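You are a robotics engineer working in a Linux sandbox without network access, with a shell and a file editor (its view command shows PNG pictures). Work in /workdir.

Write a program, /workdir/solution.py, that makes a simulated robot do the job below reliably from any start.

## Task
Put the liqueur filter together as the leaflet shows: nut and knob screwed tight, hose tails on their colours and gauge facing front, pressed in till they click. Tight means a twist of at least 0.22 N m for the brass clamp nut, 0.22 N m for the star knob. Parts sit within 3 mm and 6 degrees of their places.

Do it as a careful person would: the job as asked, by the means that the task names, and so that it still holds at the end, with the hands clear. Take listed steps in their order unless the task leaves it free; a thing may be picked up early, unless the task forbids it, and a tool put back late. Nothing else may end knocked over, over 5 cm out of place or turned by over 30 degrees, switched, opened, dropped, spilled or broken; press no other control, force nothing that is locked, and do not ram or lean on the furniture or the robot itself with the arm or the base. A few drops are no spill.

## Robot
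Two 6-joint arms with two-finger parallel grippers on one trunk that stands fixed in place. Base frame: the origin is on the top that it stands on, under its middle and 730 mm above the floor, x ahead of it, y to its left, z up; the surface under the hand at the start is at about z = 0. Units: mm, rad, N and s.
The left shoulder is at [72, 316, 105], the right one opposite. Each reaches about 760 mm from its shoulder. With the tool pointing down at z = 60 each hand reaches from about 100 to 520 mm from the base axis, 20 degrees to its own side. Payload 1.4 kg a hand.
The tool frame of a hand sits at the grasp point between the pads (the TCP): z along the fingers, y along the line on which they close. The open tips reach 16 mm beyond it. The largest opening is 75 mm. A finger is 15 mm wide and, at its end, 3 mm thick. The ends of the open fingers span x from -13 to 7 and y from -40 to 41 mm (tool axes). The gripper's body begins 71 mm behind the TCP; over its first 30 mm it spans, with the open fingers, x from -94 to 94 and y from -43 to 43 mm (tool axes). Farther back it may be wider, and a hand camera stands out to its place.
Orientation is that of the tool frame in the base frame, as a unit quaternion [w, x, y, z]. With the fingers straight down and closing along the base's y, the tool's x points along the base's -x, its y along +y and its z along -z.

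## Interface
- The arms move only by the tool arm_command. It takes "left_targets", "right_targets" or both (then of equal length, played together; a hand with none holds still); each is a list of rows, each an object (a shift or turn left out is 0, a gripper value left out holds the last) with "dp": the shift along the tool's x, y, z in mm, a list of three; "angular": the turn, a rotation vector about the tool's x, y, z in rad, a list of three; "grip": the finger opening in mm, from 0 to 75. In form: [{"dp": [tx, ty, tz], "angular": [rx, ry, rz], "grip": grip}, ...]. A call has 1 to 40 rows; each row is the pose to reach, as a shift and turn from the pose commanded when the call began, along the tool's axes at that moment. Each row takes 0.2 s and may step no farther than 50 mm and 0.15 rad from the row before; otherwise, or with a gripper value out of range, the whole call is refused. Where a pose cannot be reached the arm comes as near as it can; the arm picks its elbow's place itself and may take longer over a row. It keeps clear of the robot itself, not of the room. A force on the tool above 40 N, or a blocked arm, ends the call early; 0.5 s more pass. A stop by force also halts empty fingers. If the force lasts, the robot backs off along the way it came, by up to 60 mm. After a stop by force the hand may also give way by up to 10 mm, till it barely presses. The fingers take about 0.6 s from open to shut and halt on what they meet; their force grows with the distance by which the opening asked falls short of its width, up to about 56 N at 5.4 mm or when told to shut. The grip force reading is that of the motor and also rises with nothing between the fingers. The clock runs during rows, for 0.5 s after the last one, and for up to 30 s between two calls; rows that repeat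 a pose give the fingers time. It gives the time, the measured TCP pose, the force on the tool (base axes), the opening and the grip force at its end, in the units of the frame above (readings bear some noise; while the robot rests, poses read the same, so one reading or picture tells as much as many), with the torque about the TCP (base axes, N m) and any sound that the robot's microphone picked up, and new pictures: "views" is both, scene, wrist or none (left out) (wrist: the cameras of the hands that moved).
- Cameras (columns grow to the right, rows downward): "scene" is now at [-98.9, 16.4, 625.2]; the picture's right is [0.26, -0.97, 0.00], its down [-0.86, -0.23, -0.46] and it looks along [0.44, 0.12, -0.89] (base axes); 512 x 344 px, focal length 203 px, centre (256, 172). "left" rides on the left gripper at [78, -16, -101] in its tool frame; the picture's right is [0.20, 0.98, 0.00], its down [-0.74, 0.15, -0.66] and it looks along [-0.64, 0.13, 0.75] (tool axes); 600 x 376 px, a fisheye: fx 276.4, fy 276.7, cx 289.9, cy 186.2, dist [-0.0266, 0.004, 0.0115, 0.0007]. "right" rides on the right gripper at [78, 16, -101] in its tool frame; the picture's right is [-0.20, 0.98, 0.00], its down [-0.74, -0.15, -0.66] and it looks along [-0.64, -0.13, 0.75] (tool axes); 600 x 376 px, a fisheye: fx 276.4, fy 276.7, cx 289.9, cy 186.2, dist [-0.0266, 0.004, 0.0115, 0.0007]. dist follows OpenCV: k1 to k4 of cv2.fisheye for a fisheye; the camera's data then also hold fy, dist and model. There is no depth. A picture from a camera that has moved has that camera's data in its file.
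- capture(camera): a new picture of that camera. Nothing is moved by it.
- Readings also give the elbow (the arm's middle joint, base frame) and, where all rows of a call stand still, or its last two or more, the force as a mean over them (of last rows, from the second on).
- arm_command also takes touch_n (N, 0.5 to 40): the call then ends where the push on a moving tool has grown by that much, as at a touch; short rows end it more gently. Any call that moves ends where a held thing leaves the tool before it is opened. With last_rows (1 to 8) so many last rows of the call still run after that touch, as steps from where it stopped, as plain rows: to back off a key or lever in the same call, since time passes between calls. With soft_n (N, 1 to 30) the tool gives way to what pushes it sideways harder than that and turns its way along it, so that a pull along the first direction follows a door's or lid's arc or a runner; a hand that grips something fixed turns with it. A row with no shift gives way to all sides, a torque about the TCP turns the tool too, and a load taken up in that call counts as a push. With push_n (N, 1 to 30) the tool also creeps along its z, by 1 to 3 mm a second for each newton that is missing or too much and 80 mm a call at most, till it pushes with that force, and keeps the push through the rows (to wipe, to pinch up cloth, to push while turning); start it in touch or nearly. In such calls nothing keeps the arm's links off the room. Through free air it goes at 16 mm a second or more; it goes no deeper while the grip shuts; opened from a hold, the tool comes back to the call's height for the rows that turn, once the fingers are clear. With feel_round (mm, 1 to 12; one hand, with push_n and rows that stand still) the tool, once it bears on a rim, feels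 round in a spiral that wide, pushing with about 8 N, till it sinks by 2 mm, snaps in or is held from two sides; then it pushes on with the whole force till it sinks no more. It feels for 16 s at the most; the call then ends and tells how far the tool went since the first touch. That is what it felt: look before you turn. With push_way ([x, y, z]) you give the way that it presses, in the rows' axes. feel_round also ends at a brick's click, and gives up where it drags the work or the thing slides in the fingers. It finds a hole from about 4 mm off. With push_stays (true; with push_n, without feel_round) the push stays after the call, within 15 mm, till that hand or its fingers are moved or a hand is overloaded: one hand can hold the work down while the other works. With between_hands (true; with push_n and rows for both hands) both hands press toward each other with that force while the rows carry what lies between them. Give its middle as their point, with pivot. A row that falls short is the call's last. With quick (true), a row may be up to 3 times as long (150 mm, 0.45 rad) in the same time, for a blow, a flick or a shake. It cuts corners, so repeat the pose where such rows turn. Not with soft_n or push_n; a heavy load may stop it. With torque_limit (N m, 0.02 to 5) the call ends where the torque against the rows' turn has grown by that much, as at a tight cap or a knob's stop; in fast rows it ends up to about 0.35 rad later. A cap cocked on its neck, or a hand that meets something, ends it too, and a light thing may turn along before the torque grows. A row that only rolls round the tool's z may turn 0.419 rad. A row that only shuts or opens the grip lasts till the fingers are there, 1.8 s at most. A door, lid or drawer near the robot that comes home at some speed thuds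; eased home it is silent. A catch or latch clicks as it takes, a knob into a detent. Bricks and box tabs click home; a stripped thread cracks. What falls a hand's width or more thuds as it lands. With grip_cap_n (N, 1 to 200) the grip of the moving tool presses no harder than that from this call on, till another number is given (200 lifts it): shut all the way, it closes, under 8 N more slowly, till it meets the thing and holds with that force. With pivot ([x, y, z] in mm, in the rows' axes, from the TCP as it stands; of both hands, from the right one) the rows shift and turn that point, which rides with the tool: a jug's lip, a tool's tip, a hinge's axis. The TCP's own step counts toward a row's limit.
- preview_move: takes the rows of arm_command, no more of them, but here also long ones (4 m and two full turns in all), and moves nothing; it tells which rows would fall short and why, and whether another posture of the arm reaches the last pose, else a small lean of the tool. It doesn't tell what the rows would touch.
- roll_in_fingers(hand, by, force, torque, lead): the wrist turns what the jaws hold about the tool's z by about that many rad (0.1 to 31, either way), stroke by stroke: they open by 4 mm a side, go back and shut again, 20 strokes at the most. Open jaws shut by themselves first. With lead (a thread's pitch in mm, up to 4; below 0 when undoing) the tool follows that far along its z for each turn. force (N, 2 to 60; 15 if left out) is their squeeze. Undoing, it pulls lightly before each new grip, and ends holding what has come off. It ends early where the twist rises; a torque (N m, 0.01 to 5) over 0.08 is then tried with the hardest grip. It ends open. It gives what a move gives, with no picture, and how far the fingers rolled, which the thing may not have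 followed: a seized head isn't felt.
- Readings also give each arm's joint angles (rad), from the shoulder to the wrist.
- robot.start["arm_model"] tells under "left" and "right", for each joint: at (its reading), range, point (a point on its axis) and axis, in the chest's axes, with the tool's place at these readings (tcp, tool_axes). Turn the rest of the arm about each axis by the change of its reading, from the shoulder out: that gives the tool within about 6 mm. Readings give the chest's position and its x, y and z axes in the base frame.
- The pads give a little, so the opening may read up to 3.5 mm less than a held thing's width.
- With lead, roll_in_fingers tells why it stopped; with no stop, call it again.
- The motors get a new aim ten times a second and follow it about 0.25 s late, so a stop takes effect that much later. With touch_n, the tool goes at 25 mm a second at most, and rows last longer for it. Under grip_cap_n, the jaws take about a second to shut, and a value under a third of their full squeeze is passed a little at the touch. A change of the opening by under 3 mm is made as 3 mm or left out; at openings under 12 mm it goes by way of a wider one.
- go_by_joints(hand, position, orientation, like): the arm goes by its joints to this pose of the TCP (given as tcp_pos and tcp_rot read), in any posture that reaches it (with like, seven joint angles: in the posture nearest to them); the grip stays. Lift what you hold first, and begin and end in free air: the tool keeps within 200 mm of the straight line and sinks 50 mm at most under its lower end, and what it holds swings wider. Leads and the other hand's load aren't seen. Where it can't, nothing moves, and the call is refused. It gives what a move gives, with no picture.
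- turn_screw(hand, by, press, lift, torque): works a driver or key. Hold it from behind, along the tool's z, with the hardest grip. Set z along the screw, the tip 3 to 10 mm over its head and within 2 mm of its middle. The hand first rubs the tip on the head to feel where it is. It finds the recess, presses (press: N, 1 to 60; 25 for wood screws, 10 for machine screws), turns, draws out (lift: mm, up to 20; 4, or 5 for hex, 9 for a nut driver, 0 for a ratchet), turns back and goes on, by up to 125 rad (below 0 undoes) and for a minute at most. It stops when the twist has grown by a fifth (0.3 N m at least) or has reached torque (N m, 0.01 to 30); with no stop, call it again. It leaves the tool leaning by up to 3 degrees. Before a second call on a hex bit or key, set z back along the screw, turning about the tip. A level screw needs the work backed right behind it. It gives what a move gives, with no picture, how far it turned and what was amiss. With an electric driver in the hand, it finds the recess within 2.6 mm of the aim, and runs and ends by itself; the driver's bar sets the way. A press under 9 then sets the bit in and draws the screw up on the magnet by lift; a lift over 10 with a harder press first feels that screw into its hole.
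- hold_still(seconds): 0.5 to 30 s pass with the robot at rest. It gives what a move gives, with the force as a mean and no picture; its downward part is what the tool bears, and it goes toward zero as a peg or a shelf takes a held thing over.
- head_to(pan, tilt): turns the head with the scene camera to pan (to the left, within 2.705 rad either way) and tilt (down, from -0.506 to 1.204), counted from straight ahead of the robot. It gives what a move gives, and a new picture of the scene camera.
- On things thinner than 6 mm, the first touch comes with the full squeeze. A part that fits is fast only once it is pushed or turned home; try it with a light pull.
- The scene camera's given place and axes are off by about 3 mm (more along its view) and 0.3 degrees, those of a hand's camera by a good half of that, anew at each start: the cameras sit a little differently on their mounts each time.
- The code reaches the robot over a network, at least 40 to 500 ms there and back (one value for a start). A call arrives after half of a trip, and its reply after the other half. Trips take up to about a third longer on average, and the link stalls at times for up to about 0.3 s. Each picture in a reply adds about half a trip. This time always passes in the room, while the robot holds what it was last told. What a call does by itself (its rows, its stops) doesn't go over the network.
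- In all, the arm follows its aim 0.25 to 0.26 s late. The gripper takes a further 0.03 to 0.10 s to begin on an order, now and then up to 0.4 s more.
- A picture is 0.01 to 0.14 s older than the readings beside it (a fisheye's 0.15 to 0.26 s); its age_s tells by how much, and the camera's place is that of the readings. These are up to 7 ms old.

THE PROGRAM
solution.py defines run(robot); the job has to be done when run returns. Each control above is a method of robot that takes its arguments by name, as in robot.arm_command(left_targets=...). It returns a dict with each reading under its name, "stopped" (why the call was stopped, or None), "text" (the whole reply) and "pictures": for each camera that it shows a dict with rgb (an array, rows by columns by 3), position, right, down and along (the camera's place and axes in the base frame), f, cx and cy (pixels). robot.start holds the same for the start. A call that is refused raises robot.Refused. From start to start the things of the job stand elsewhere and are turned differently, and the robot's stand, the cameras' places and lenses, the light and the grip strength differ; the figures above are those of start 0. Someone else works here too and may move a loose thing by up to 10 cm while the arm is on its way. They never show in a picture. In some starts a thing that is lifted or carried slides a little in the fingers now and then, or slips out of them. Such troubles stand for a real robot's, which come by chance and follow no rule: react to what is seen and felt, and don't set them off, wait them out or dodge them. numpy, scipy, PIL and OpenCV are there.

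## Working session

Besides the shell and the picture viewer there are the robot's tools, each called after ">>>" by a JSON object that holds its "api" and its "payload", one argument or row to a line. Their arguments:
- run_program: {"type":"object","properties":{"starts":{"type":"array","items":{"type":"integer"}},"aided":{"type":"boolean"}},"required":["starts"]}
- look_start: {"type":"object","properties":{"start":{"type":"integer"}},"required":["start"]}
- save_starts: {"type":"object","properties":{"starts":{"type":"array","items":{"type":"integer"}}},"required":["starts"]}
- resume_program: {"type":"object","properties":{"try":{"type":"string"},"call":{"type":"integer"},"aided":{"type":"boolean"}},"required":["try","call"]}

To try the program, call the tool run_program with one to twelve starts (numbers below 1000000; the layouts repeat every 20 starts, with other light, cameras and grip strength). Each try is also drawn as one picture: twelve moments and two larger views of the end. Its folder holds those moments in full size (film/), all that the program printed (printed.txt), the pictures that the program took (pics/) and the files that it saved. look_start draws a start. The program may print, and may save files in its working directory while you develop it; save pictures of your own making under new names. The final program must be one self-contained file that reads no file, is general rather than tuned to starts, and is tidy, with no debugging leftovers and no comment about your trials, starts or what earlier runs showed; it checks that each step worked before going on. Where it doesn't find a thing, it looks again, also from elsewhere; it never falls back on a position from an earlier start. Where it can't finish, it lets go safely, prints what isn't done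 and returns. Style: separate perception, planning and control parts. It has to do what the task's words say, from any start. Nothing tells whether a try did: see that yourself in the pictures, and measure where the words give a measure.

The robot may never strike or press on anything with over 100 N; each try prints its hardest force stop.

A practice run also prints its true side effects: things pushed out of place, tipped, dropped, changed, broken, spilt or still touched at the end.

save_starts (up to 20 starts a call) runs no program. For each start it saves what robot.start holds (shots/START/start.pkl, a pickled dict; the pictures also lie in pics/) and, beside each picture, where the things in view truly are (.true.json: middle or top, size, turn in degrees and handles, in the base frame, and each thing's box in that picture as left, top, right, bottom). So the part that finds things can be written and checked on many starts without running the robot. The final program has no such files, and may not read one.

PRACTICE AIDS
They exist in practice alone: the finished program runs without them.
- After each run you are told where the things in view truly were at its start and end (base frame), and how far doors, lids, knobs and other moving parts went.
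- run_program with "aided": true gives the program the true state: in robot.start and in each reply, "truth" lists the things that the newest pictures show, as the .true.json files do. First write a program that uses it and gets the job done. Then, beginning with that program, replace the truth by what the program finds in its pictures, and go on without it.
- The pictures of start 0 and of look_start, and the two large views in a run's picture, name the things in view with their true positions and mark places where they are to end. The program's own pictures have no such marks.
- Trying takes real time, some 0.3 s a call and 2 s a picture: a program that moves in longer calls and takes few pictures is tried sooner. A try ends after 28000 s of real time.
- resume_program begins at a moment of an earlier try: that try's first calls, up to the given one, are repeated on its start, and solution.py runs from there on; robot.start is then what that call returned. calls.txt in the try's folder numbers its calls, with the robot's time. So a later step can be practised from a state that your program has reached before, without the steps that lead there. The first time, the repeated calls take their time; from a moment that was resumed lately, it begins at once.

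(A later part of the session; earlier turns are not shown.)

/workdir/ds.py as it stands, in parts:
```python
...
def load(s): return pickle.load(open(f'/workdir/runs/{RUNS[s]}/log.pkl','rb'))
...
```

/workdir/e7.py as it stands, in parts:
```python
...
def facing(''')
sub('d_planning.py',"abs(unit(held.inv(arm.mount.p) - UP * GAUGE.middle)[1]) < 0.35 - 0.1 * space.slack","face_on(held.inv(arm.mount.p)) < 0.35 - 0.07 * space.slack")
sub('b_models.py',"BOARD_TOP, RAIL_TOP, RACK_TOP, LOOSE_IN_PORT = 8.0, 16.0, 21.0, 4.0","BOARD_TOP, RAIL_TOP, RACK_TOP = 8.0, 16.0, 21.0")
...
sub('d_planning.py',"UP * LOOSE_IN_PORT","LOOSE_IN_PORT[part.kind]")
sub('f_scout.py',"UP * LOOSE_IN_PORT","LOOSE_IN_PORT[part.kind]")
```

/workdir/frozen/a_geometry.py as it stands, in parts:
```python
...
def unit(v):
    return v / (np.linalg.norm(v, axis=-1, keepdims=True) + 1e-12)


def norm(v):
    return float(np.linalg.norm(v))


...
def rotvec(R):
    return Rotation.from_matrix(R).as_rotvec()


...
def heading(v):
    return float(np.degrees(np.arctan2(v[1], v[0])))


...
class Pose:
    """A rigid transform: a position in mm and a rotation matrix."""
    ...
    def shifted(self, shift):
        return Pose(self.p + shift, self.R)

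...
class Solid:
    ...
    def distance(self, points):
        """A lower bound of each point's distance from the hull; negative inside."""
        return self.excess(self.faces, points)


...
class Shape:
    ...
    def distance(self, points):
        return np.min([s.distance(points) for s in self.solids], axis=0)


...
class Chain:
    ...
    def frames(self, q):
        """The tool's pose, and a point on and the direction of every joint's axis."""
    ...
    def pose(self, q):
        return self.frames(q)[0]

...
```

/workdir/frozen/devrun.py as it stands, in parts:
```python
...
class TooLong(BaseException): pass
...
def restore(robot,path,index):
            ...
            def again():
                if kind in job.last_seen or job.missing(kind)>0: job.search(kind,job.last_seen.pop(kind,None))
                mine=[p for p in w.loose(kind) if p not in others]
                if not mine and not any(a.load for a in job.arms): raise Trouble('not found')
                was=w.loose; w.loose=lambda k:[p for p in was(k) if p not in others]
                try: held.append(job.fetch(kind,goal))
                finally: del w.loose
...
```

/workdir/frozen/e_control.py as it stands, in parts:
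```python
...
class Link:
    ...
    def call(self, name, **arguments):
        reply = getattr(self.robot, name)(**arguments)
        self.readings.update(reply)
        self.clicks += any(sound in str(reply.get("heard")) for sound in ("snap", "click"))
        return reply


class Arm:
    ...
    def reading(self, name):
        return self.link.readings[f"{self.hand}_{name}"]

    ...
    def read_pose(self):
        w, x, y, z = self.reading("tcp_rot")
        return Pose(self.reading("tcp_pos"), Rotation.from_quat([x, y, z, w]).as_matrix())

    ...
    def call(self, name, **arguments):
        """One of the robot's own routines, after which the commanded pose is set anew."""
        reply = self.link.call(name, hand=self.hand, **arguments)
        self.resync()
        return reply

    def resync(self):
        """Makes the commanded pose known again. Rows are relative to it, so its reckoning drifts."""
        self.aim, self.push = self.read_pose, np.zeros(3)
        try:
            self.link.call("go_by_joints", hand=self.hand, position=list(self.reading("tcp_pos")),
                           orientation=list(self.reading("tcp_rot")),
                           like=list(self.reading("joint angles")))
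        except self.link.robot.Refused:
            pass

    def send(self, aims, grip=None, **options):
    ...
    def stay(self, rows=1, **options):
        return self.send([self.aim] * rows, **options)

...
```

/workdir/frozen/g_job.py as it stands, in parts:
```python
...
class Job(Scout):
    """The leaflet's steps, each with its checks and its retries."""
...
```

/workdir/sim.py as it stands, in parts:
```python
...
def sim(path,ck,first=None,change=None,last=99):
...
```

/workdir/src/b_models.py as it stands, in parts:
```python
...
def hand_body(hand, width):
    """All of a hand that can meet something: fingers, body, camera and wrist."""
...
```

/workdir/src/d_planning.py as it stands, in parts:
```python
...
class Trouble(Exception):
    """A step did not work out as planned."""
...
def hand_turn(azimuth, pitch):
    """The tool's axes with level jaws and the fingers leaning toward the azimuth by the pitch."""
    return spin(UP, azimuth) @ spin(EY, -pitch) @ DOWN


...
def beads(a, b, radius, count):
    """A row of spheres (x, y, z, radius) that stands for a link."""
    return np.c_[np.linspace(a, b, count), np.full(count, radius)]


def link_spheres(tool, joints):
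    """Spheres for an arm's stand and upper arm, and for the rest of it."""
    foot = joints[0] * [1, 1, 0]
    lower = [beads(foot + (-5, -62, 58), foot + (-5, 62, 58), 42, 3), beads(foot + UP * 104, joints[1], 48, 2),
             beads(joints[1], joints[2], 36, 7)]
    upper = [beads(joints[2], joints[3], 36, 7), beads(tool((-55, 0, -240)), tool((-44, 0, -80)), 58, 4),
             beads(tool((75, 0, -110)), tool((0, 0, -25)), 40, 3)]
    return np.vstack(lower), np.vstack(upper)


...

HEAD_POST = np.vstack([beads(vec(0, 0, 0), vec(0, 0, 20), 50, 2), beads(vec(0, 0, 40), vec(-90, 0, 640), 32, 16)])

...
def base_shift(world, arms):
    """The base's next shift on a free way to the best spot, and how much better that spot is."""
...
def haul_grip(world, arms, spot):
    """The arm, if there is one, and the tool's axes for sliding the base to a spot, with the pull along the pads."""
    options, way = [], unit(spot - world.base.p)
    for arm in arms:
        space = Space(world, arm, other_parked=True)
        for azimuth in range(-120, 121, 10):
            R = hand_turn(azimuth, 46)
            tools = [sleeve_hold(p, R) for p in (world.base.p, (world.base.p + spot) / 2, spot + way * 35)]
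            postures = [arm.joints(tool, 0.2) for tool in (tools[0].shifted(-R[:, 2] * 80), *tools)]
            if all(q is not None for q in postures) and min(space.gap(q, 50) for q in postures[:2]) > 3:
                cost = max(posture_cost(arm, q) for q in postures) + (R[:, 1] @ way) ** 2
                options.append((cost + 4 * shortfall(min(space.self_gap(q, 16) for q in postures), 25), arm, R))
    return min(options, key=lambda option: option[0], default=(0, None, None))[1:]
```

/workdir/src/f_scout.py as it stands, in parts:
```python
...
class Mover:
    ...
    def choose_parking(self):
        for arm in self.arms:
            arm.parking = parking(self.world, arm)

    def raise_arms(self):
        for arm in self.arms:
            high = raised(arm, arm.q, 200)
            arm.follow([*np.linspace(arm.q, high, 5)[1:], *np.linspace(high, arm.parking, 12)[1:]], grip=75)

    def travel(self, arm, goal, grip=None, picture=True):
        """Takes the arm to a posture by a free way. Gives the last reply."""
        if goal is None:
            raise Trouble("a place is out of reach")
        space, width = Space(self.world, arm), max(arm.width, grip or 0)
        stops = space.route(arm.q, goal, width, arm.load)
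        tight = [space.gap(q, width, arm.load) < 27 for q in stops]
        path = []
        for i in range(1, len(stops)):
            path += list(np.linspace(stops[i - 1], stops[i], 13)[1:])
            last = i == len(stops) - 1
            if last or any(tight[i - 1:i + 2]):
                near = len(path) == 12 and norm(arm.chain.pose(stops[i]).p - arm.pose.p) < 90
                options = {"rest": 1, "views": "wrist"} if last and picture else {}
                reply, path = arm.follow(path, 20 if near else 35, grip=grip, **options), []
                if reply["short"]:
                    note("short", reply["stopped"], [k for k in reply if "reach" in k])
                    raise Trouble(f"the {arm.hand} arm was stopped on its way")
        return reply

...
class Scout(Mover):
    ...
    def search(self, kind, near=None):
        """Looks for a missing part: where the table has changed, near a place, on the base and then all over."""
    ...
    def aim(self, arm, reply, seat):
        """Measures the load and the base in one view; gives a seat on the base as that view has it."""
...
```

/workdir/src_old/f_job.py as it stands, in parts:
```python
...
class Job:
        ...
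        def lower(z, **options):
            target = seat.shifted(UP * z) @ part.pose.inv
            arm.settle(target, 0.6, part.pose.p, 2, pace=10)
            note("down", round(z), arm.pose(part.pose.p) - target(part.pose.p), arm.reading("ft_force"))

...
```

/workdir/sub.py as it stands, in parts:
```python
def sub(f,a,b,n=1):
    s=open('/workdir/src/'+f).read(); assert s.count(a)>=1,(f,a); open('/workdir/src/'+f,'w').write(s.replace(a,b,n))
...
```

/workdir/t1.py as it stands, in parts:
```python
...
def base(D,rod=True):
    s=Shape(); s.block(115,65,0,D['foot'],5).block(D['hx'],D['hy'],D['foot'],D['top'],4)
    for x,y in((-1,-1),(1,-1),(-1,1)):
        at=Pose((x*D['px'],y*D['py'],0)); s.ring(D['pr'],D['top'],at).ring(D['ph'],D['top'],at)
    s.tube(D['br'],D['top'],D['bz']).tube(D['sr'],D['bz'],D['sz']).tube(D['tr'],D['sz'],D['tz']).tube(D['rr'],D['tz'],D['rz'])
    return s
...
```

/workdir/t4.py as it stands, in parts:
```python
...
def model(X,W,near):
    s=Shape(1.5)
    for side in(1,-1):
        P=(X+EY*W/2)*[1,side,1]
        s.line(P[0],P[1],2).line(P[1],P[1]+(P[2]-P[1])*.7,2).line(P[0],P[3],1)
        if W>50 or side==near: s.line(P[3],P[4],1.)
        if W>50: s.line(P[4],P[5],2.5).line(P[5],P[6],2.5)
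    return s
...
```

```bash
cd /workdir && cat > exp_post.py <<'EOF'
import devrun; from devrun import *
def post_gaps(arm,q,w):
    tool,joints,_=arm.chain.frames(q); body=hand_body(arm.hand,w); lower,upper=link_spheres(tool,joints); links=np.vstack([lower[5:],upper[:7]])
    apart=np.linalg.norm(links[:,None,:3]-HEAD_POST[:,:3],axis=-1)-HEAD_POST[:,3]-links[:,3:]
    return np.array([(s.distance(tool.inv(HEAD_POST[:,:3]))-HEAD_POST[:,3]) for s in body.solids]+[apart.min(0)])
def sweeps(arm,rng,n):
    out=[]
    while len(out)<n:
        P=Pose((rng.uniform(-20,260),rng.uniform(-200,200),rng.uniform(5,110) if rng.random()<.7 else rng.uniform(110,260)),hand_turn(rng.uniform(-180,180),rng.uniform(-60,62)))
        q=arm.joints(P,.02)
        if q is None or not 45<post_gaps(arm,q,44).min()<75: continue
        qs=[]; g=lambda d:(lambda q:post_gaps(arm,q,44).min() if q is not None else 99)(arm.joints(P.shifted(d),0))
        d=-unit(vec(g(EX*3)-g(-EX*3),g(EY*3)-g(-EY*3),0))
        for i in range(31):
            q=arm.joints(P.shifted(d*3*i),0.005)
            if q is None: break
            qs.append(q)
        if len(qs)>12 and post_gaps(arm,qs[-1],44).min()<8: out.append(qs)
    return out
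def main(robot):
    job=Job(robot); job.raise_arms(); rng=np.random.default_rng(1); out=[]
    for arm in job.arms:
      arm.stay(grip=44); arm.resync()
      for qs in sweeps(arm,rng,130):
        qs=list(np.linspace(arm.q,qs[0],9)[1:])+qs; rows=[]
        for q in qs:
            s=arm.read_pose.inv@arm.model.pose(q); rows.append({'dp':s.p.tolist(),'angular':rotvec(s.R).tolist()})
        try: r=robot.preview_move(**{arm.hand+'_targets':rows}); out.append((arm.hand,np.array(qs),r['text']))
        except robot.Refused as e: out.append((arm.hand,np.array(qs),'REFUSED '+str(e)))
    pickle.dump(out,open('self.pkl','wb')); print(out[0][2][:400]); print(out[1][2][:400])
EOF
cat > solution.py <<'EOF'
import sys; sys.path.insert(0,"/workdir")
import exp_post
def run(robot): exp_post.main(robot)
EOF
```

```text
(no output)
```

>>> {"api": "run_program", "payload": {
  "starts": [363],
  "aided": true
}}

```text
start 363: the program ran to its end; ended at 38 s after 266 calls; force stops 0; side effects: none; picture: runs/055_start363/film.png
truly, at the start (base frame, mm): filter base middle [292.0, 146.0, 81.0], turned 26.0 degrees; drain disc middle [367.0, 547.0, 13.0], turned 88.0 degrees; filter pad middle [292.0, 549.0, 18.0], turned 88.0 degrees; drain disc middle [364.0, 457.0, 13.0], turned 88.0 degrees; filter pad middle [289.0, 459.0, 18.0], turned 88.0 degrees; drain disc middle [362.0, 367.0, 13.0], turned 88.0 degrees; filter pad middle [287.0, 369.0, 18.0], turned 88.0 degrees; drain disc middle [21.0, 518.0, 5.0], turned 153.0 degrees; bowl seal middle [318.0, -55.0, 19.0], turned 95.0 degrees; filter bowl middle [414.0, -189.0, 60.0], turned 26.0 degrees; brass clamp nut middle [214.0, 461.0, 15.0], turned 88.0 degrees; star knob middle [196.0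, 349.0, 21.0], turned 5.0 degrees; blue hose tail middle [192.0, -12.0, 20.0], turned -155.0 degrees; yellow hose tail middle [210.0, -128.0, 33.0], turned -85.0 degrees; pressure gauge middle [216.0, -197.0, 44.0], turned -85.0 degrees; disc board middle [289.0, 459.0, 11.0], turned -92.0 degrees
truly, at the end (base frame, mm): filter base middle [292.0, 146.0, 81.0], turned 26.0 degrees; drain disc middle [367.0, 547.0, 13.0], turned 88.0 degrees; filter pad middle [292.0, 549.0, 18.0], turned 88.0 degrees; drain disc middle [364.0, 457.0, 13.0], turned 88.0 degrees; filter pad middle [289.0, 459.0, 18.0], turned 88.0 degrees; drain disc middle [362.0, 367.0, 13.0], turned 88.0 degrees; filter pad middle [287.0, 369.0, 18.0], turned 88.0 degrees; drain disc middle [21.0, 518.0, 5.0], turned 153.0 degrees; bowl seal middle [318.0, -55.0, 19.0], turned 95.0 degrees; filter bowl middle [414.0, -189.0, 60.0], turned 26.0 degrees; brass clamp nut middle [214.0, 461.0, 15.0], turned 88.0 degrees; star knob middle [196.0, 349.0, 21.0], turned 5.0 degrees; blue hose tail middle [192.0, -12.0, 20.0], turned -155.0 degrees; yellow hose tail middle [210.0, -128.0, 33.0], turned -85.0 degrees; pressure gauge middle [216.0, -197.0, 44.0], turned -85.0 degrees; disc board middle [289.0, 459.0, 11.0], turned -92.0 degrees
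left hand would fall short: row 7, 8, 9, 10, 11, 12, 13, 14, 15, 16, 17, 18, 19, 20, 21, 22, 23, 24, 25, 26, 27, 28, 29, 30, 31, 32, 33, 34, 35, 36, 37, 38, 39 (row 7: the arm would meet the robot's body; short by 49.0 mm and 0.262 rad; no clear posture reaches the last pose from here)
left hand would fall short: row 36, 37, 38, 39 (row 36: the arm would meet the robot's body; short by 4.0 mm and 0.0 rad; no clear posture reaches the last pose from here; it does with the tool turned by [-0.122, 0.087, -0.209] rad about the base axes)
```

```bash
cd /workdir && cp runs/055_start363/self.pkl postdata.pkl && cat > t71.py <<'EOF'
from exp_post import *
import re
st=pickle.load(open('shots/3/start.pkl','rb'))
class R: start=st
job=Job(R); A={a.hand:a for a in job.arms}; D=[]
for h,qs,t in pickle.load(open('postdata.pkl','rb')):
    m=re.search(r'row ([\d, ]+) \(row (\d+): ([^;]*)',t)
    if not m: D.append((h,qs[-1],None)); continue
    rows=[int(x) for x in m.group(1).split(',')]
    if rows[0]>9 and 'body' in m.group(3): D.append((h,qs[rows[0]-2],qs[rows[0]-1]))
if __name__=='__main__':
    print(len(D),sum(d[2] is None for d in D))
    T={}
    for h,ok,bad in D:
        if bad is None: continue
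        G=post_gaps(A[h],bad,44); i,j=np.unravel_index(G.argmin(),G.shape); T.setdefault((i,j),[]).append(round(G.min()))
    for k in sorted(T): print(k,HEAD_POST[k[1]],sorted(T[k]))
EOF
python3 t71.py | sed 's/np.int64//g'
```

```text
188 121
((0), (1)) [ 0.  0. 20. 50.] [-8, -4, -1, 1, 2, 3, 6]
((0), (3)) [-6.  0. 80. 32.] [5]
((1), (1)) [ 0.  0. 20. 50.] [-7]
((1), (4)) [-12.   0. 120.  32.] [-10, -7, -2]
((1), (6)) [-24.   0. 200.  32.] [-29]
((2), (1)) [ 0.  0. 20. 50.] [-11, -8, -3, -1, 1, 3, 3, 4, 5, 5, 7]
((2), (2)) [ 0.  0. 40. 32.] [-9]
((2), (3)) [-6.  0. 80. 32.] [-9]
((3), (1)) [ 0.  0. 20. 50.] [-8, 6]
((3), (4)) [-12.   0. 120.  32.] [-10, -5]
((3), (5)) [-18.   0. 160.  32.] [-20, 5]
((4), (0)) [ 0.  0.  0. 50.] [-24, -22]
((4), (1)) [ 0.  0. 20. 50.] [-1, 0]
((4), (3)) [-6.  0. 80. 32.] [-10, 3, 4, 7]
((4), (4)) [-12.   0. 120.  32.] [-11, 17]
((4), (5)) [-18.   0. 160.  32.] [-18, -17, -11]
((5), (0)) [ 0.  0.  0. 50.] [-4, -4, 5]
((5), (1)) [ 0.  0. 20. 50.] [-22, -18, -11, -10, -7, -7]
((5), (3)) [-6.  0. 80. 32.] [-9]
((5), (4)) [-12.   0. 120.  32.] [-8, -7]
((5), (5)) [-18.   0. 160.  32.] [-18]
((5), (6)) [-24.   0. 200.  32.] [-21, -21, -18, -13]
((6), (5)) [-18.   0. 160.  32.] [0]
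((6), (7)) [-30.   0. 240.  32.] [-37]
((6), (9)) [-42.   0. 320.  32.] [-14]
((7), (7)) [-30.   0. 240.  32.] [53]
((7), (8)) [-36.   0. 280.  32.] [41]
```

```bash
cd /workdir && cat > t72.py <<'EOF'
from t71 import *
D.append(('left',None,np.array([1.881,-0.226,2.313,1.086,2.431,1.492])))
fine=beads(vec(0,0,40),vec(-90,0,640),32,100)
def wr(h,q):
    tool,j,ax=A[h].chain.frames(q)
    return np.array([(np.linalg.norm(p-fine[:,:3],axis=1)-32).min() for p in (j[3],(j[3]+j[4])/2,j[4],(j[4]+j[5])/2,j[5])])
for h,ok,bad in D:
    if bad is not None and post_gaps(A[h],bad,44).min()>3: print('bad',h,round(post_gaps(A[h],bad,44).min()),wr(h,bad),np.round(bad,2))
print(sorted(round(wr(h,ok).min()) for h,ok,bad in D if ok is not None)[:30])
tool,j,ax=A['left'].chain.frames(vec(0,0,1.75,1.3,1.57,0)); print(tool.inv(j[3:]),ax[3:]@tool.R)
EOF
python3 t72.py
```

```text
bad left 5 [ 68.   79.4 103.   98.7  94.7] [ 1.5  0.3  2.1 -0.2  1.4 -0.2]
bad left 7 [91.6 63.5 36.4 49.4 64. ] [ 1.9 -0.3  2.3  0.9  2.3  1.2]
bad left 4 [225.5 217.4 209.6 190.  171.7] [0.9 0.4 2.2 1.1 0.7 0.8]
bad left 5 [96.4 69.3 44.8 52.5 63.4] [ 2.  -0.3  2.3  0.9  2.5  1.3]
bad left 6 [139.  131.1 132.2 116.4 100.6] [ 1.3  0.1  2.5 -0.2  0.8 -0.6]
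bad left 17 [71.7 51.1 30.5 49.8 69.2] [ 1.8 -0.2  2.1  1.3  1.7  1.8]
bad left 5 [125.6 122.6 119.8 100.6  84. ] [1.5 0.6 1.5 1.5 1.6 0.1]
bad left 5 [102.8  87.7  80.7  75.8  72.1] [ 1.5 -0.1  2.3  0.5  1.5 -0.2]
bad right 3 [103.1 103.7 106.8  95.1  85.8] [1.4 0.2 1.9 1.  1.6 0.4]
bad right 4 [95.1 93.9 96.5 85.9 77.8] [ 1.5  0.2  2.   0.9  1.5 -0.8]
bad right 41 [148.8 162.5 177.2 158.3 139.7] [ 1.5  0.7  1.3  1.1  1.6 -0.6]
bad right 6 [ 97.6  98.4 102.4  91.4  82.7] [1.5 0.2 2.  0.9 1.6 0.3]
bad right 5 [137.6 133.2 133.1 115.6  99.6] [ 1.3 -0.   2.1  0.8  0.8 -1.2]
bad right 7 [ 86.   91.6 101.3  85.4  70.6] [ 1.5  0.3  1.9  0.8  1.4 -1. ]
bad right 53 [164.6 161.4 158.4 143.6 131.5] [ 1.5  0.9  1.4  1.4  2.2 -0.8]
bad left 23 [79.8 59.6 39.9 58.8 79.2] [ 1.9 -0.2  2.3  1.1  2.4  1.5]
[13, 15, 26, 27, 30, 30, 30, 32, 33, 35, 37, 39, 41, 42, 44, 47, 47, 48, 48, 50, 50, 51, 51, 52, 52, 54, 55, 56, 57, 57]
[[ -44.    -0.1 -240.3]
 [ -83.5    0.  -166.3]
 [ -44.     0.  -131. ]] [[-0.  1. -0.]
 [-1. -0.  0.]
 [ 0. -0. -1.]]
```

```bash
cd /workdir && cp -r src src_052 && grep -h "out of reach" runs/0[45]*/trace.txt | sed 's/.*out of reach/out of reach/' | cut -c1-170 | sort | uniq | head -12; cat sim.py; head -20 src/a_geometry.py
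```

```text
out of reach, approached as far as the arm can': "row 1 (row 1: the arm would meet the robot's body; short by 5.0 mm and 0.017 rad)"}
out of reach, approached as far as the arm can': "row 1 (row 1: the arm would meet the robot's body; short by 6.0 mm and 0.017 rad)"}
out of reach, approached as far as the arm can': "row 3 (row 3: the arm would meet the robot's body; short by 3.0 mm and 0.035 rad)"}
out of reach, approached as far as the arm can': "row 3 (row 3: the arm would meet the robot's body; short by 5.0 mm and 0.0 rad)"}
out of reach, approached as far as the arm can': "row 3 (row 3: the arm would meet the robot's body; short by 7.0 mm and 0.035 rad)"}
out of reach, approached as far as the arm can': "row 3 (row 3: the arm would meet the robot's body; short by 8.0 mm and 0.035 rad)"}
out of reach, approached as far as the arm can': "row 3 (row 3: the arm would meet the robot's body; short by 9.0 mm and 0.0 rad)"}
out of reach, approached as far as the arm can': "row 4 (row 4: the arm would meet the robot's body; short by 4.0 mm and 0.0 rad)"}
out of reach, approached as far as the arm can': "row 6 (row 6: the arm would meet the robot's body; short by 5.0 mm and 0.0 rad)"}
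out of reach, approached as far as the arm can': 'row 1 (row 1: joint 4 at its end (1 is at the shoulder); short by 12.0 mm and 0.105 rad)', 'stops so far': '3, the harde
out of reach, approached as far as the arm can': 'row 1 (row 1: joint 4 at its end (1 is at the shoulder); short by 13.0 mm and 0.087 rad)', 'stops so far': '3, the harde
out of reach, approached as far as the arm can': 'row 1 (row 1: joint 4 at its end (1 is at the shoulder); short by 13.0 mm and 0.105 rad)', 'stops so far': '3, the harde
"""Offline run of the planning logic from a checkpoint, with ideal sight and an ideal arm."""
import devrun,time,sys,zlib; from devrun import *
import d_planning
rng=np.random.default_rng(0); WORST=[]
class Fake(Arm):
    want=16
    q=property(lambda s:s._q); width=property(lambda s:s._w)
    def follow(s,path,pace=0,rest=0,push=(0,0,0),dither=False,grip=None,**o):
        if grip is not None: s._w=grip
        s._q=np.array(path[-1]); s.link.readings['t']+=1
        if push[2]<-10: s.link.clicks+=1
        return {'short':False,'stopped':None}
    def stay(s,rows=1,grip=None,**o):
        if grip: s._w=grip
        return {'short':False,'stopped':None}
    def squeeze(s,f): s._w=s.held_width if s.load else s.want-1
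    def gives_to_pull(s,f): return False
    def resync(s): pass
    def reading(s,n): return 0
    def haul(s,goal): s.line(goal)
class Sim(Job):
    def look(s,*a,**k): return None
    def see_part(s,v,part,r):
        if r==10: part.pose=part.pose.stepped(rng.normal(size=6)*[1.5,1.5,.7,0,0,.01])
    def see_load(s,arm,v):
        if not getattr(arm.load,'shaken',0): arm.load.pose=arm.load.pose.stepped(rng.normal(size=6)*[1,.4,1,.012,.015,.008]); arm.load.shaken=1
        return True
    def see_base(s,v): return s.world.base
    def aim(s,arm,r,seat): return s.world.base@seat
    def is_seated(s,v,p): return True
    def locate_base(s): return s.world.base
    def grip(s,move): move.arm.want=move.grasp.width; move.part.shaken=0; s.was=(move.part.kind,move.part.pose); Job.grip(s,move)
    def let_go(s,arm,pose,m):
        if not m and norm(flat(pose.p-s.world.base.p))>110: pose=pose.shifted(-UP*pose(arm.load.kind.shape.hull)[:,2].min())
        return Job.let_go(s,arm,pose,m)
    def pull_tight(s,st): return True
    def tighten(s,kind,seat,height,depth):
        st=plan_strokes(s.world,s.arms,s.world.base(UP*height),depth); s.park(st.arm.other); s.travel(st.arm,raised(st.arm,st.arm.joints(st.tool(0),0),height+35),58); note('strokes',st.arm.hand,st.pitch,st.sweep); s.world.mounted(kind)[0].pose=s.world.base@Pose(UP*seat)
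    def search(s,kind,near=None):
        if s.missing(kind)>0: s.world.parts.append(s.lost)
def sim(path,ck,first=None,change=None,last=99):
    job=restore(None,path,ck); job.__class__=Sim; CLOCK[0]=job.link; LOG.clear(); TRUTH.clear()
    job.link.robot.Refused=ValueError
    for a in job.arms: q=a.q; a.__class__=Fake; a._q=q; a._w=75
    w=job.world; lose=w.lose
    def l(p,why): job.lost=p; return lose(p,why)
    w.lose=l; job.choose_parking()
    if change: change(job)
    said=builtins.print; builtins.print=lambda *a,**k:None; t=time.time()
    for i,(name,action) in enumerate(job.steps()):
        if (first or ck)<=i<=last:
            note('STEP',i,name)
            if not job.attempt(name,action): note('FAILED',name)
            if i==1: note('base',w.base.p,w.base.yaw)
    builtins.print=said; return job,time.time()-t
def cleared(job):
    w=job.world; w.parts=[p for p in w.parts if p.kind in FITTINGS]; ghost(job)
def report(tag,t):
    print('==',tag,'%.0f s'%t); out=[]
    for l in LOG:
        if 'TROUBLE' in l or 'FAILED' in l or 'plan' in l and ('tail' in l or 'gauge' in l or 'direct' not in l or float(l.split(']')[1].split()[1])>5) or ' base [' in l: out.append(l[6:130] if 'CRASH' not in l else l[6:40]+' ... '+l.strip()[-230:])
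    for l in dict.fromkeys(out): print(l,'x%d'%out.count(l) if out.count(l)>1 else '')
if __name__=='__main__':
    for r in sys.argv[1:]:
        r,ck=r.split(':'); ck=int(ck); job,t=sim('runs/'+r.replace('s','_start'),ck,change=cleared if ck==15 else None); report(r,t)
from copy import copy
from dataclasses import dataclass, replace
from functools import cached_property, lru_cache, partial
from itertools import islice, product, takewhile

import cv2
import numpy as np
from scipy.optimize import least_squares
from scipy.sparse.csgraph import dijkstra
from scipy.spatial import ConvexHull, cKDTree
from scipy.spatial.transform import Rotation

# ======================================================================================
# Geometry
# ======================================================================================

EX, EY, UP = np.eye(3)
DOWN = np.diag([-1.0, 1, -1])
HANDS = ("left", "right")
```

```bash
cd /workdir && grep -h "out of reach" runs/0*/trace.txt | sed 's/.*n\([0-9]*\) .*out of reach, approached as far as the arm can/\1/' | cut -c1-40 | awk '{print $1,$2,$3,$4,$5}' | sort | uniq -c | sort -rn | head; grep -h "meet the robot" runs/0[345]*/trace.txt | cut -c1-110 | head -12; grep -l "meet the robot" runs/0[345]*/trace.txt
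```

```text
     17 9': 'row 1 (row 1:
     17 10': 'row 1 (row 1:
      3 19': "row 3 (row 3:
      3 14': "row 8 (row 8:
      2 6': "row 3 (row 3:
      2 6': "row 2 (row 2:
      2 23': "row 3 (row 3:
      2 21': "row 1 (row 1:
      2 19': "row 4 (row 4:
      2 19': "row 2 (row 2:
133 464.3 arm_ l n19  -> p[ 84.6 438.4  65.5] w75.0 g0 F[ 0.8 -0.3  1. ] T[-0.03, -0.01, 0.01]  {'left hand ou
135 466.4 arm_ l n25  -> p[ 85.1 438.2  63.2] w75.0 g0 F[0.  0.3 0.9] T[-0.02, -0.01, 0.01]  {'left hand out o
143 485.2 arm_ l n19  -> p[ 65.8 446.5  46.2] w75.0 g0 F[-0.1  1.7  1.4] T[-0.05, 0.0, 0.0]  {'left hand out o
145 487.5 arm_ l n21  -> p[ 68.6 449.3  37.6] w75.0 g0 F[-0.5  1.4  1. ] T[-0.05, -0.01, 0.0]  {'left hand out
153 506.1 arm_ l n19  -> p[ 89.2 447.   76.4] w75.0 g0 F[1.1 0.4 0.2] T[0.0, 0.01, 0.06]  {'left hand out of r
155 508.4 arm_ l n27  -> p[ 87.1 449.4  71.3] w75.0 g0 F[ 0.8 -0.2  0.8] T[-0.04, 0.05, 0.0]  {'left hand out 
163 527.2 arm_ l n19  -> p[ 57.8 450.   75.3] w75.0 g0 F[-0.7  1.   1.6] T[-0.03, 0.04, 0.02]  {'left hand out
165 529.1 arm_ l n27  -> p[ 58.1 449.5  74.7] w75.0 g0 F[-1.2  0.3  0.1] T[0.0, 0.02, 0.02]  {'left hand out o
174 553.5 arm_ l n19  -> p[ 81.3 458.   36.1] w74.8 g0 F[0.9 1.9 1.6] T[0.01, 0.0, -0.04]  {'left hand out of 
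430 1468.3 arm_ r n6  -> p[ 295.1 -257.4   84. ] w44.1 g52 F[-0.5 -1.6 14. ] T[-0.03, 0.03, 0.0]  {'right hand
432 1471.5 arm_ r n14  -> p[ 295.5 -258.9   83.1] w44.1 g52 F[-0.5  0.  15.2] T[-0.11, 0.04, 0.0]  {'right han
434 1474.7 arm_ r n15  -> p[ 295.  -258.6   83.2] w44.1 g52 F[-0.3 -0.1 13.7] T[-0.09, -0.05, 0.0]  {'right ha
runs/037_start0/trace.txt
runs/037_start13/trace.txt
runs/043_start201/trace.txt
runs/043_start202/trace.txt
runs/044_start217/trace.txt
runs/051_start347/trace.txt
```

```bash
cd /workdir && python3 - <<'EOF'
import pickle
print({t for h,q,t in pickle.load(open('postdata.pkl','rb')) if 'row ' not in t or 'would fall short: row' not in t})
from sub import *
sub('e_control.py','''    def resync(self):
        """Makes the commanded pose known again. Rows are relative to it, so its reckoning drifts."""
        self.aim, self.push = self.read_pose, np.zeros(3)
        try:
            self.link.call("go_by_joints", hand=self.hand, position=list(self.reading("tcp_pos")),
                           orientation=list(self.reading("tcp_rot")),
                           like=list(self.reading("joint angles")))
        except self.link.robot.Refused:
            pass
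''','''    def resync(self, shift=0.0):
        """Makes the commanded pose known again. Rows are relative to it, so its reckoning drifts."""
        self.aim, self.push = self.read_pose.shifted(shift), np.zeros(3)
        try:
            self.link.call("go_by_joints", hand=self.hand, position=self.aim.p.tolist(),
                           orientation=list(self.reading("tcp_rot")), like=list(self.reading("joint angles")))
        except self.link.robot.Refused:
            self.aim = self.read_pose

    def back_off(self):
        """Gets a little away from where the robot lets the arm go no further."""
        def barred(way):
            rows = [{"dp": (20 * way @ self.aim.R).tolist()}]
            return "would fall short" in self.link.robot.preview_move(**{self.hand + "_targets": rows})["text"]

        self.resync(-12 * sum(filter(barred, (EX, -EX, EY, -EY, -UP))))
''')
sub('f_scout.py','''                    raise Trouble(f"the {arm.hand} arm was stopped on its way")''','''                    arm.back_off()
                    raise Trouble(f"the {arm.hand} arm was stopped on its way")''')
sub('d_planning.py','''    upper = [beads(joints[2], joints[3], 36, 7), beads(tool((-55, 0, -240)), tool((-44, 0, -80)), 58, 4),
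             beads(tool((75, 0, -110)), tool((0, 0, -25)), 40, 3)]''','''    upper = [beads(joints[2], joints[3], 36, 7), beads(joints[4], joints[4], 40, 1),
             beads(tool((-55, 0, -240)), tool((-44, 0, -80)), 58, 4), beads(tool((75, 0, -110)), tool((0, 0, -25)), 40, 3)]''')
sub('d_planning.py','upper[:7]','upper[:8]')
sub('d_planning.py','vec(0, 0, 20), 50, 2), beads(vec(0, 0, 40), vec(-90, 0, 640), 32, 16)','vec(0, 0, 20), 56, 2), beads(vec(0, 0, 40), vec(-90, 0, 640), 37, 16)')
EOF
cat > t73.py <<'EOF'
from devrun import *
import glob,re
# where earlier runs met the guard
for f in ['runs/051_start347','runs/044_start217','runs/043_start201','runs/043_start202']:
    print(f,[l[:70] for l in open(f+'/trace.txt') if 'meet the robot' in l][:3])
EOF
python3 t73.py; ls -d runs/04[789]* runs/05[01]* | tr '\n' ' '
```

```text
{'every row is in reach'}
runs/051_start347 ['187 779.0 arm_ l n19  -> p[ 41.4 112.   34. ] w74.8 g0 F[ 0.6 -0.7  0.']
runs/044_start217 ['152 608.1 arm_ l n6  -> p[ 24.3 414.3  38. ] w53.0 g26 F[ 0.5 -0.4 -2.', '155 611.7 arm_ l n4  -> p[ 23.5 415.7  56. ] w53.0 g26 F[ 0.4 -0.5 -1.']
runs/043_start201 ['122 450.7 arm_ l n7  -> p[246.8 365.3  85.3] w75.1 g0 F[0.4 1.2 1. ] T']
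runs/043_start202 ['225 778.9 arm_ l n19  -> p[ 22.8 148.5  43.9] w66.4 g0 F[-4.1 -0.4  1.', '227 780.9 arm_ l n23  -> p[ 26.6 144.2  41.2] w66.4 g0 F[-0.9  0.6  0.', '239 812.0 arm_ l n19  -> p[ 23.3 148.9  45.2] w65.9 g0 F[-2.9 -0.6  0.']
runs/047_start260 runs/047_start264 runs/047_start265 runs/047_start273 runs/047_start276 runs/047_start279 runs/048_start280 runs/048_start283 runs/048_start286 runs/048_start287 runs/048_start289 runs/048_start294 runs/049_start300 runs/049_start307 runs/049_start308 runs/049_start309 runs/049_start312 runs/049_start318 runs/050_start321 runs/050_start322 runs/050_start330 runs/050_start331 runs/050_start335 runs/050_start337 runs/051_start340 runs/051_start345 runs/051_start347 runs/051_start348 runs/051_start352 runs/051_start358 
```

```bash
cd /workdir && cat > simall.sh <<'EOF'
ck=${1:-2}
for r in 051s340 050s321 050s322 048s283 047s264 051s345 048s286 051s347 051s348 048s289 050s330 050s331 051s352 047s273 048s294 050s335 047s276 050s337 051s358 047s279; do echo $r:$ck; done | OMP_NUM_THREADS=1 OPENBLAS_NUM_THREADS=1 xargs -n1 -P2 python3 sim.py > /tmp/simall.txt 2>&1
grep -E "==|TROUBLE|FAILED|Error|table|stand" /tmp/simall.txt | cut -c1-120
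EOF
chmod +x simall.sh; time ./simall.sh
```

```text
== 050s321 25 s
plan gauge [ 216.1 -213.7   44.6] right 4.78 (-10, 90, 0, 0, (0.0), (0.0), (34.0)) 64 stand 
== 051s340 28 s
plan bowl [ 395.  -253.4   60.7] right 4.85 (10, 0, 0, 0, (0.0), (0.0), (95.0)) 52 table 
plan gauge [ 214.8 -215.3   44.6] right 6.69 (10, 180, 0, 0, (0.0), (0.0), (34.0)) 40 stand 
== 048s283 20 s
plan blue tail [196.7  -7.8  13.3] right 10.98 (-52, 0, 0, 0, (0.0), (0.0), (9.5)) 33 stand 
== 050s322 31 s
plan drain disc [ 36.8 120.1   7.3] left 2.90 (0, 0, 0, 0, (0.0), (0.0), (8.5)) 75 table 
== 047s264 47 s
plan blue tail [ 286.5 -115.4    9. ] left 11.97 (-62, 0, 0, 0, (0.0), (0.0), (28.0)) 28 stand 
plan yellow tail [ 242.  -290.4   15.1] right 13.37 (62, 0, 0, 0, (0.0), (0.0), (9.5)) 44 stand 
== 051s345 54 s
plan gauge [ 219.3 -308.6   16.8] right 14.41 (-105, 270, -25, 0, (0.0), (0.0), (34.0)) 53.70 table 
plan gauge [ 270.  -100.     9.3] right 6.42 (-56, 270, 0, 0, (0.0), (0.0), (34.0)) 64 stand 
plan blue tail [ 279.6 -182.3   20.2] right 12.48 (105, 0, 0, 0, (0.0), (0.0), (9.5)) 44 table 
== 048s286 34 s
plan gauge [ 221.4 -204.    38.6] right 5.75 (20, 180, 0, 0, (0.0), (0.0), (34.0)) 40 stand 
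plan blue tail [206.6 -12.3  11.4] right 11.97 (90, 0, 0, 90, (0.0), (0.0), (12.3)) 68 table 
plan blue tail [ 340.  -350.    11.9] right 7.74 (59, 0, 0, 0, (0.0), (0.0), (9.5)) 44 stand 
== 051s348 24 s
plan blue tail [ 245.4 -345.5   20. ] right 9.44 (62, 0, 0, 0, (0.0), (0.0), (9.5)) 44 stand 
== 048s289 35 s
== 050s330 23 s
plan gauge [ 252.5 -312.4   44.6] right 5.45 (0, 180, 0, 0, (0.0), (0.0), (34.0)) 40 stand 
== 050s331 19 s
== 051s347 130 s
plan gauge [ 204.3 -431.1   20.9] right 10.63 (-90, 0, 0, 0, (0.0), (0.0), (34.0)) 40 table 
plan gauge [ 430.  -100.    17.7] left 6.00 (-30, 0, 0, 0, (0.0), (0.0), (34.0)) 40 stand 
plan blue tail [ 259.  -242.7   13.7] right 12.95 (90, 0, 0, -90, (0.0), (0.0), (12.3)) 68 table 
plan blue tail [140.  -70.   11.9] right 7.43 (-48, 0, 0, 0, (0.0), (0.0), (9.5)) 44 stand 
== 047s273 34 s
plan blue tail [ 256.2 -350.6   14.3] right 10.21 (105, 0, 0, 0, (0.0), (0.0), (9.5)) 44 table 
plan blue tail [150.    0.   11.9] left 6.82 (-48, 0, 0, 0, (0.0), (0.0), (9.5)) 44 stand 
== 051s352 50 s
plan star knob [190.2 274.5  20.5] left 2.38 (-10, 45, 0, 0, (0.0), (0.0), (14.0)) 60 table 
plan gauge [ 230.4 -263.8   44.6] right 7.94 (28, 180, 0, 0, (0.0), (0.0), (34.0)) 40 stand 
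== 048s294 17 s
== 050s335 19 s
== 047s276 34 s
plan blue tail [ 242.  -375.8   15.6] right 10.16 (90, 0, 0, 90, (0.0), (0.0), (12.3)) 68 table 
== 050s337 34 s
plan bowl [ 336.4 -258.3   62.9] right 4.47 (10, 0, 0, 0, (0.0), (0.0), (95.0)) 52 table 
plan gauge [ 188.2 -197.7   44.6] right 5.32 (20, 90, -15, 0, (0.0), (0.0), (34.0)) 64 stand 
== 051s358 33 s
plan gauge [ 267.9 -401.7   44.6] right 4.68 (10, 90, -15, 0, (0.0), (0.0), (34.0)) 64 stand 
plan blue tail [ 277.9 -196.7   14.5] right 8.62 (62, 0, 0, 0, (0.0), (0.0), (9.5)) 44 stand 
== 047s279 79 s
TROUBLE stack drain disc 4 CRASH T ... ^^^^^^^^^^^^^^^^^^^^^^^
AttributeError: 'Sim' object has no attribute 'lost' x9
FAILED stack drain disc 4 
plan gauge [ 244.6 -264.2   14.1] right 9.79 (105, 270, 25, 0, (0.0), (0.0), (34.0)) 64 table 
plan gauge [110.  -60.    9.3] left 5.90 (-62, 90, 0, 0, (0.0), (0.0), (34.0)) 64 stand 
plan blue tail [215.8  -8.6  10.4] right 12.94 (-62, 0, 0, 0, (0.0), (0.0), (28.0)) 20.50 stand 
real	6m59.755s
user	12m59.118s
sys	0m1.011s
```

```bash
cd /workdir && grep -h "STOPPED" runs/04[789]*/log.txt runs/05[01]*/log.txt | cut -c1-110 | grep -v "left the tool" | head; grep -l "STOPPED.*force" runs/04[789]*/log.txt runs/05[01]*/log.txt; cat > t74.py <<'EOF'
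from devrun import *
for r in '051s340 050s321 050s322 048s283 047s264 051s345 048s286 051s347 051s348 048s289 050s330 050s331 051s352 047s273 048s294 050s335 047s276 050s337 051s358 047s279'.split():
    job=restore(None,'runs/'+r.replace('s','_start'),1); w=job.world; job.choose_parking()
    shift,gain=base_shift(w,job.arms); arm,R=haul_grip(w,job.arms,w.base.p+shift)
    print(r,w.base.p,shift,round(gain,1),arm and (arm.hand,round(heading(R[:,2])),round(R[:,2]@unit(shift),2)))
EOF
python3 t74.py
```

```text
  170 STOPPED stopped in row 17 (left hand): the force on the tool passed its limit at 40 N (the readings are 
  189 STOPPED stopped in row 7 (left hand): the force on the tool passed its limit at 40 N (the readings are f
  327 STOPPED stopped in row 6 (left hand): the force on the tool passed its limit at 40 N (the readings are f
  361 STOPPED stopped in row 5 (left hand): the force on the tool passed its limit at 40 N (the readings are f
runs/047_start265/log.txt
runs/049_start307/log.txt
runs/051_start345/log.txt
051s340 [303.2 153.3   0. ] [-40. -10.   0.] 1.0 ('right', 30, np.float64(-0.69))
050s321 [296.3 118.1   0. ] [-50. -10.   0.] 3.0 ('left', 0, np.float64(-0.71))
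050s322 [ 307.9 -181.1    0. ] [-30.  40.   0.] 0.8 ('left', -60, np.float64(-0.71))
048s283 [292.7 148.7   0. ] [-20.  20.   0.] 0.9 ('left', -70, np.float64(-0.65))
047s264 [358.7   9.2   0. ] [-160.   20.    0.] 66.7 ('left', -40, np.float64(-0.6))
051s345 [408.  -5.   0.] [-240.   -0.    0.] 89.1 ('left', -60, np.float64(-0.36))
048s286 [304.1 137.3   0. ] [-20.  10.   0.] 0.8 ('left', 0, np.float64(-0.64))
051s347 [354.4 -80.1   0. ] [-60. -10.   0.] 18.8 ('right', 20, np.float64(-0.71))
051s348 [ 340.  -210.8    0. ] [-50.  70.   0.] 2.6 ('left', -60, np.float64(-0.72))
048s289 [351.4  -3.6   0. ] [-200.  -10.    0.] 34.3 ('right', 50, np.float64(-0.49))
050s330 [360.   -1.3   0. ] [-160.   60.    0.] 41.8 ('left', -30, np.float64(-0.71))
050s331 [341.8 -10.9   0. ] [-110.  -40.    0.] 42.0 ('right', 30, np.float64(-0.71))
051s352 [291.7 101.    0. ] [-20. -10.   0.] 1.1 ('right', 40, np.float64(-0.7))
047s273 [ 395.2 -188.3    0. ] [-90.  20.   0.] 9.5 ('right', 0, np.float64(-0.7))
048s294 [361.2 -13.1   0. ] [-190.    0.    0.] 31.9 ('right', 50, np.float64(-0.46))
050s335 [ 307.9 -173.1    0. ] [-60.  50.   0.] 1.8 ('left', -50, np.float64(-0.71))
047s276 [ 341.7 -194.2    0. ] [-20.   0.   0.] 1.3 ('right', 0, np.float64(-0.72))
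050s337 [290.1 148.1   0. ] [-20.   0.   0.] 1.4 ('left', 0, np.float64(-0.72))
051s358 [349.  -41.8   0. ] [0. 0. 0.] 0.0 ('left', -50, np.float64(0.0))
047s279 [302.7 170.5   0. ] [-50. -40.   0.] 1.6 ('right', 50, np.float64(-0.71))
```

```bash
cd /workdir && sed -n '/STEP 1 /,/STEP 2 /p' runs/051_start345/log.txt | cut -c1-150; sed -n '/STEP 1 /,/STEP 15 /p' runs/049_start307/log.txt | cut -c1-150
```

```text
  258 STEP 1 draw the base near t=257.8
  258 spot [408.  -5.   0.] 78.43 [-240.   -0.    0.] 89.12
  266 base 0.83 0.74 640 [-0.4  1.2  0.2  0.1  0.3 -0.1] #29
  281 haul [-9.  0.  0.] [13.8 -4.3  2.5  1.1 -0.8 -3.2] 15.70 [16.0, -0.1, -7.6]
  283 haul [-13.1   1.3   0. ] [ 3.7 -3.   2.1  0.5  0.4 -1.6] 15.30 [15.2, -3.0, -4.3]
  285 haul [-14.2   2.2   0. ] [ 6.1  0.9  2.7  1.5  0.4 -2.8] 15.50 [16.2, -1.5, -5.9]
  288 haul [-16.1   1.9   0. ] [ 2.6  0.7  3.1  1.3  0.4 -2.9] 15.70 [16.2, -1.7, -5.0]
  290 haul [-16.9   1.7   0. ] [ 0.8  1.2  4.1  1.7  0.5 -2.8] 15.70 [15.9, 0.0, -5.2]
  292 haul [-17.1   1.3   0. ] [ 1.3  1.5  4.7  1.8  0.5 -2.3] 15.70 [14.9, -1.3, -4.2]
  294 haul [-17.5   0.9   0. ] [ 0.1  2.3  5.5  2.   0.6 -2. ] 15.80 [14.2, -1.5, -6.4]
  305 located 0.72 [172.4   4.3   0.1] 49.01
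  305 spot [172.4   4.3   0. ] 49.01 [  0. -40.   0.] 3.49
  312 base 0.78 0.84 712 [-3.3 -3.   2.8 -0.2  0.4 -0.2] #30
  327 STOPPED stopped in row 6 (left hand): the force on the tool passed its limit at 40 N (the readings are from after the stop); the commanded pose 
  337 located 0.73 [172.7  -0.3   0.1] 49.25
  337 spot [172.7  -0.3   0. ] 49.25 [  0. -30.   0.] 3.34
  345 base 0.76 0.84 714 [-3.7 -3.1  3.  -0.2  0.4 -0.3] #31
  360 haul [-0.2 -9.   0. ] [-0.6 15.8  4.4  1.8  1.2  2.1] 15.70 [0.4, 21.3, 2.2]
  361 STOPPED stopped in row 5 (left hand): the force on the tool passed its limit at 40 N (the readings are from after the stop); the commanded pose 
  372 located 0.76 [173.8 -19.1   0.1] 49.73
  372 spot [173.8 -19.1   0. ] 49.73 [  0. -10.   0.] 0.37
  375 STEP 2 lay in the seal t=375.0
  164 STEP 1 draw the base near t=163.9
  164 spot [354.8 -79.6   0. ] -91.35 [ 20. -40.   0.] 6.28
  178 base 0.71 0.80 696 [ 1.2 -1.9  1.2 -0.4  0.4  0.1] #24
  189 STOPPED stopped in row 7 (left hand): the force on the tool passed its limit at 40 N (the readings are from after the stop); the commanded pose 
  199 located 0.79 [358.9 -79.   -0.1] -91.58
  199 spot [358.9 -79.    0. ] -91.58 [-20. -10.   0.] 11.83
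  205 base 0.81 0.85 688 [-0.2 -3.   0.8  0.5  0.2  0. ] #25
  216 haul [-8.  -4.1  0. ] [ 6.3  3.8  1.9  1.2 -0.9 -1. ] 15.80 [12.3, 6.6, -8.3]
  226 located 0.78 [340.5 -88.7  -0. ] -94.17
  226 spot [340.5 -88.7   0. ] -94.17 [-50.   0.   0.] 10.76
  231 base 0.79 0.84 670 [-0.3 -3.3  0.5  0.7  0.1 -0.1] #26
  246 haul [-9. -0.  0.] [10.8  0.8  3.1  1.3 -1.7 -1.8] 15.20 [13.5, 1.1, -9.0]
  248 haul [-12.2  -0.3   0. ] [ 8.8  1.   3.4  1.3 -1.6 -2. ] 15.20 [14.1, 0.6, -1.5]
  250 haul [-14.9  -0.6   0. ] [ 4.3  1.2  3.2  1.3 -1.1 -1.1] 15.20 [15.6, 2.1, -6.2]
  260 located 0.76 [292.4 -90.4  -0.1] -97.64
  260 spot [292.4 -90.4   0. ] -97.64 [-30.   0.   0.] 0.95
  264 STEP 15 press in the gauge t=263.6
```

```bash
cd /workdir && python3 - <<'EOF'
from sub import *
sub('d_planning.py','''for q in postures) + (R[:, 1] @ way) ** 2
''','''for q in postures) + (R[:, 1] @ way) ** 2 + 2 * max(R[:, 2] @ way, 0)
''')
EOF
./stub.sh "skip=range(2,15)"
```

```text
import sys; sys.path.insert(0,"/workdir/frozen")
import devrun
def run(robot): devrun.main(robot, skip=range(2,15))
```

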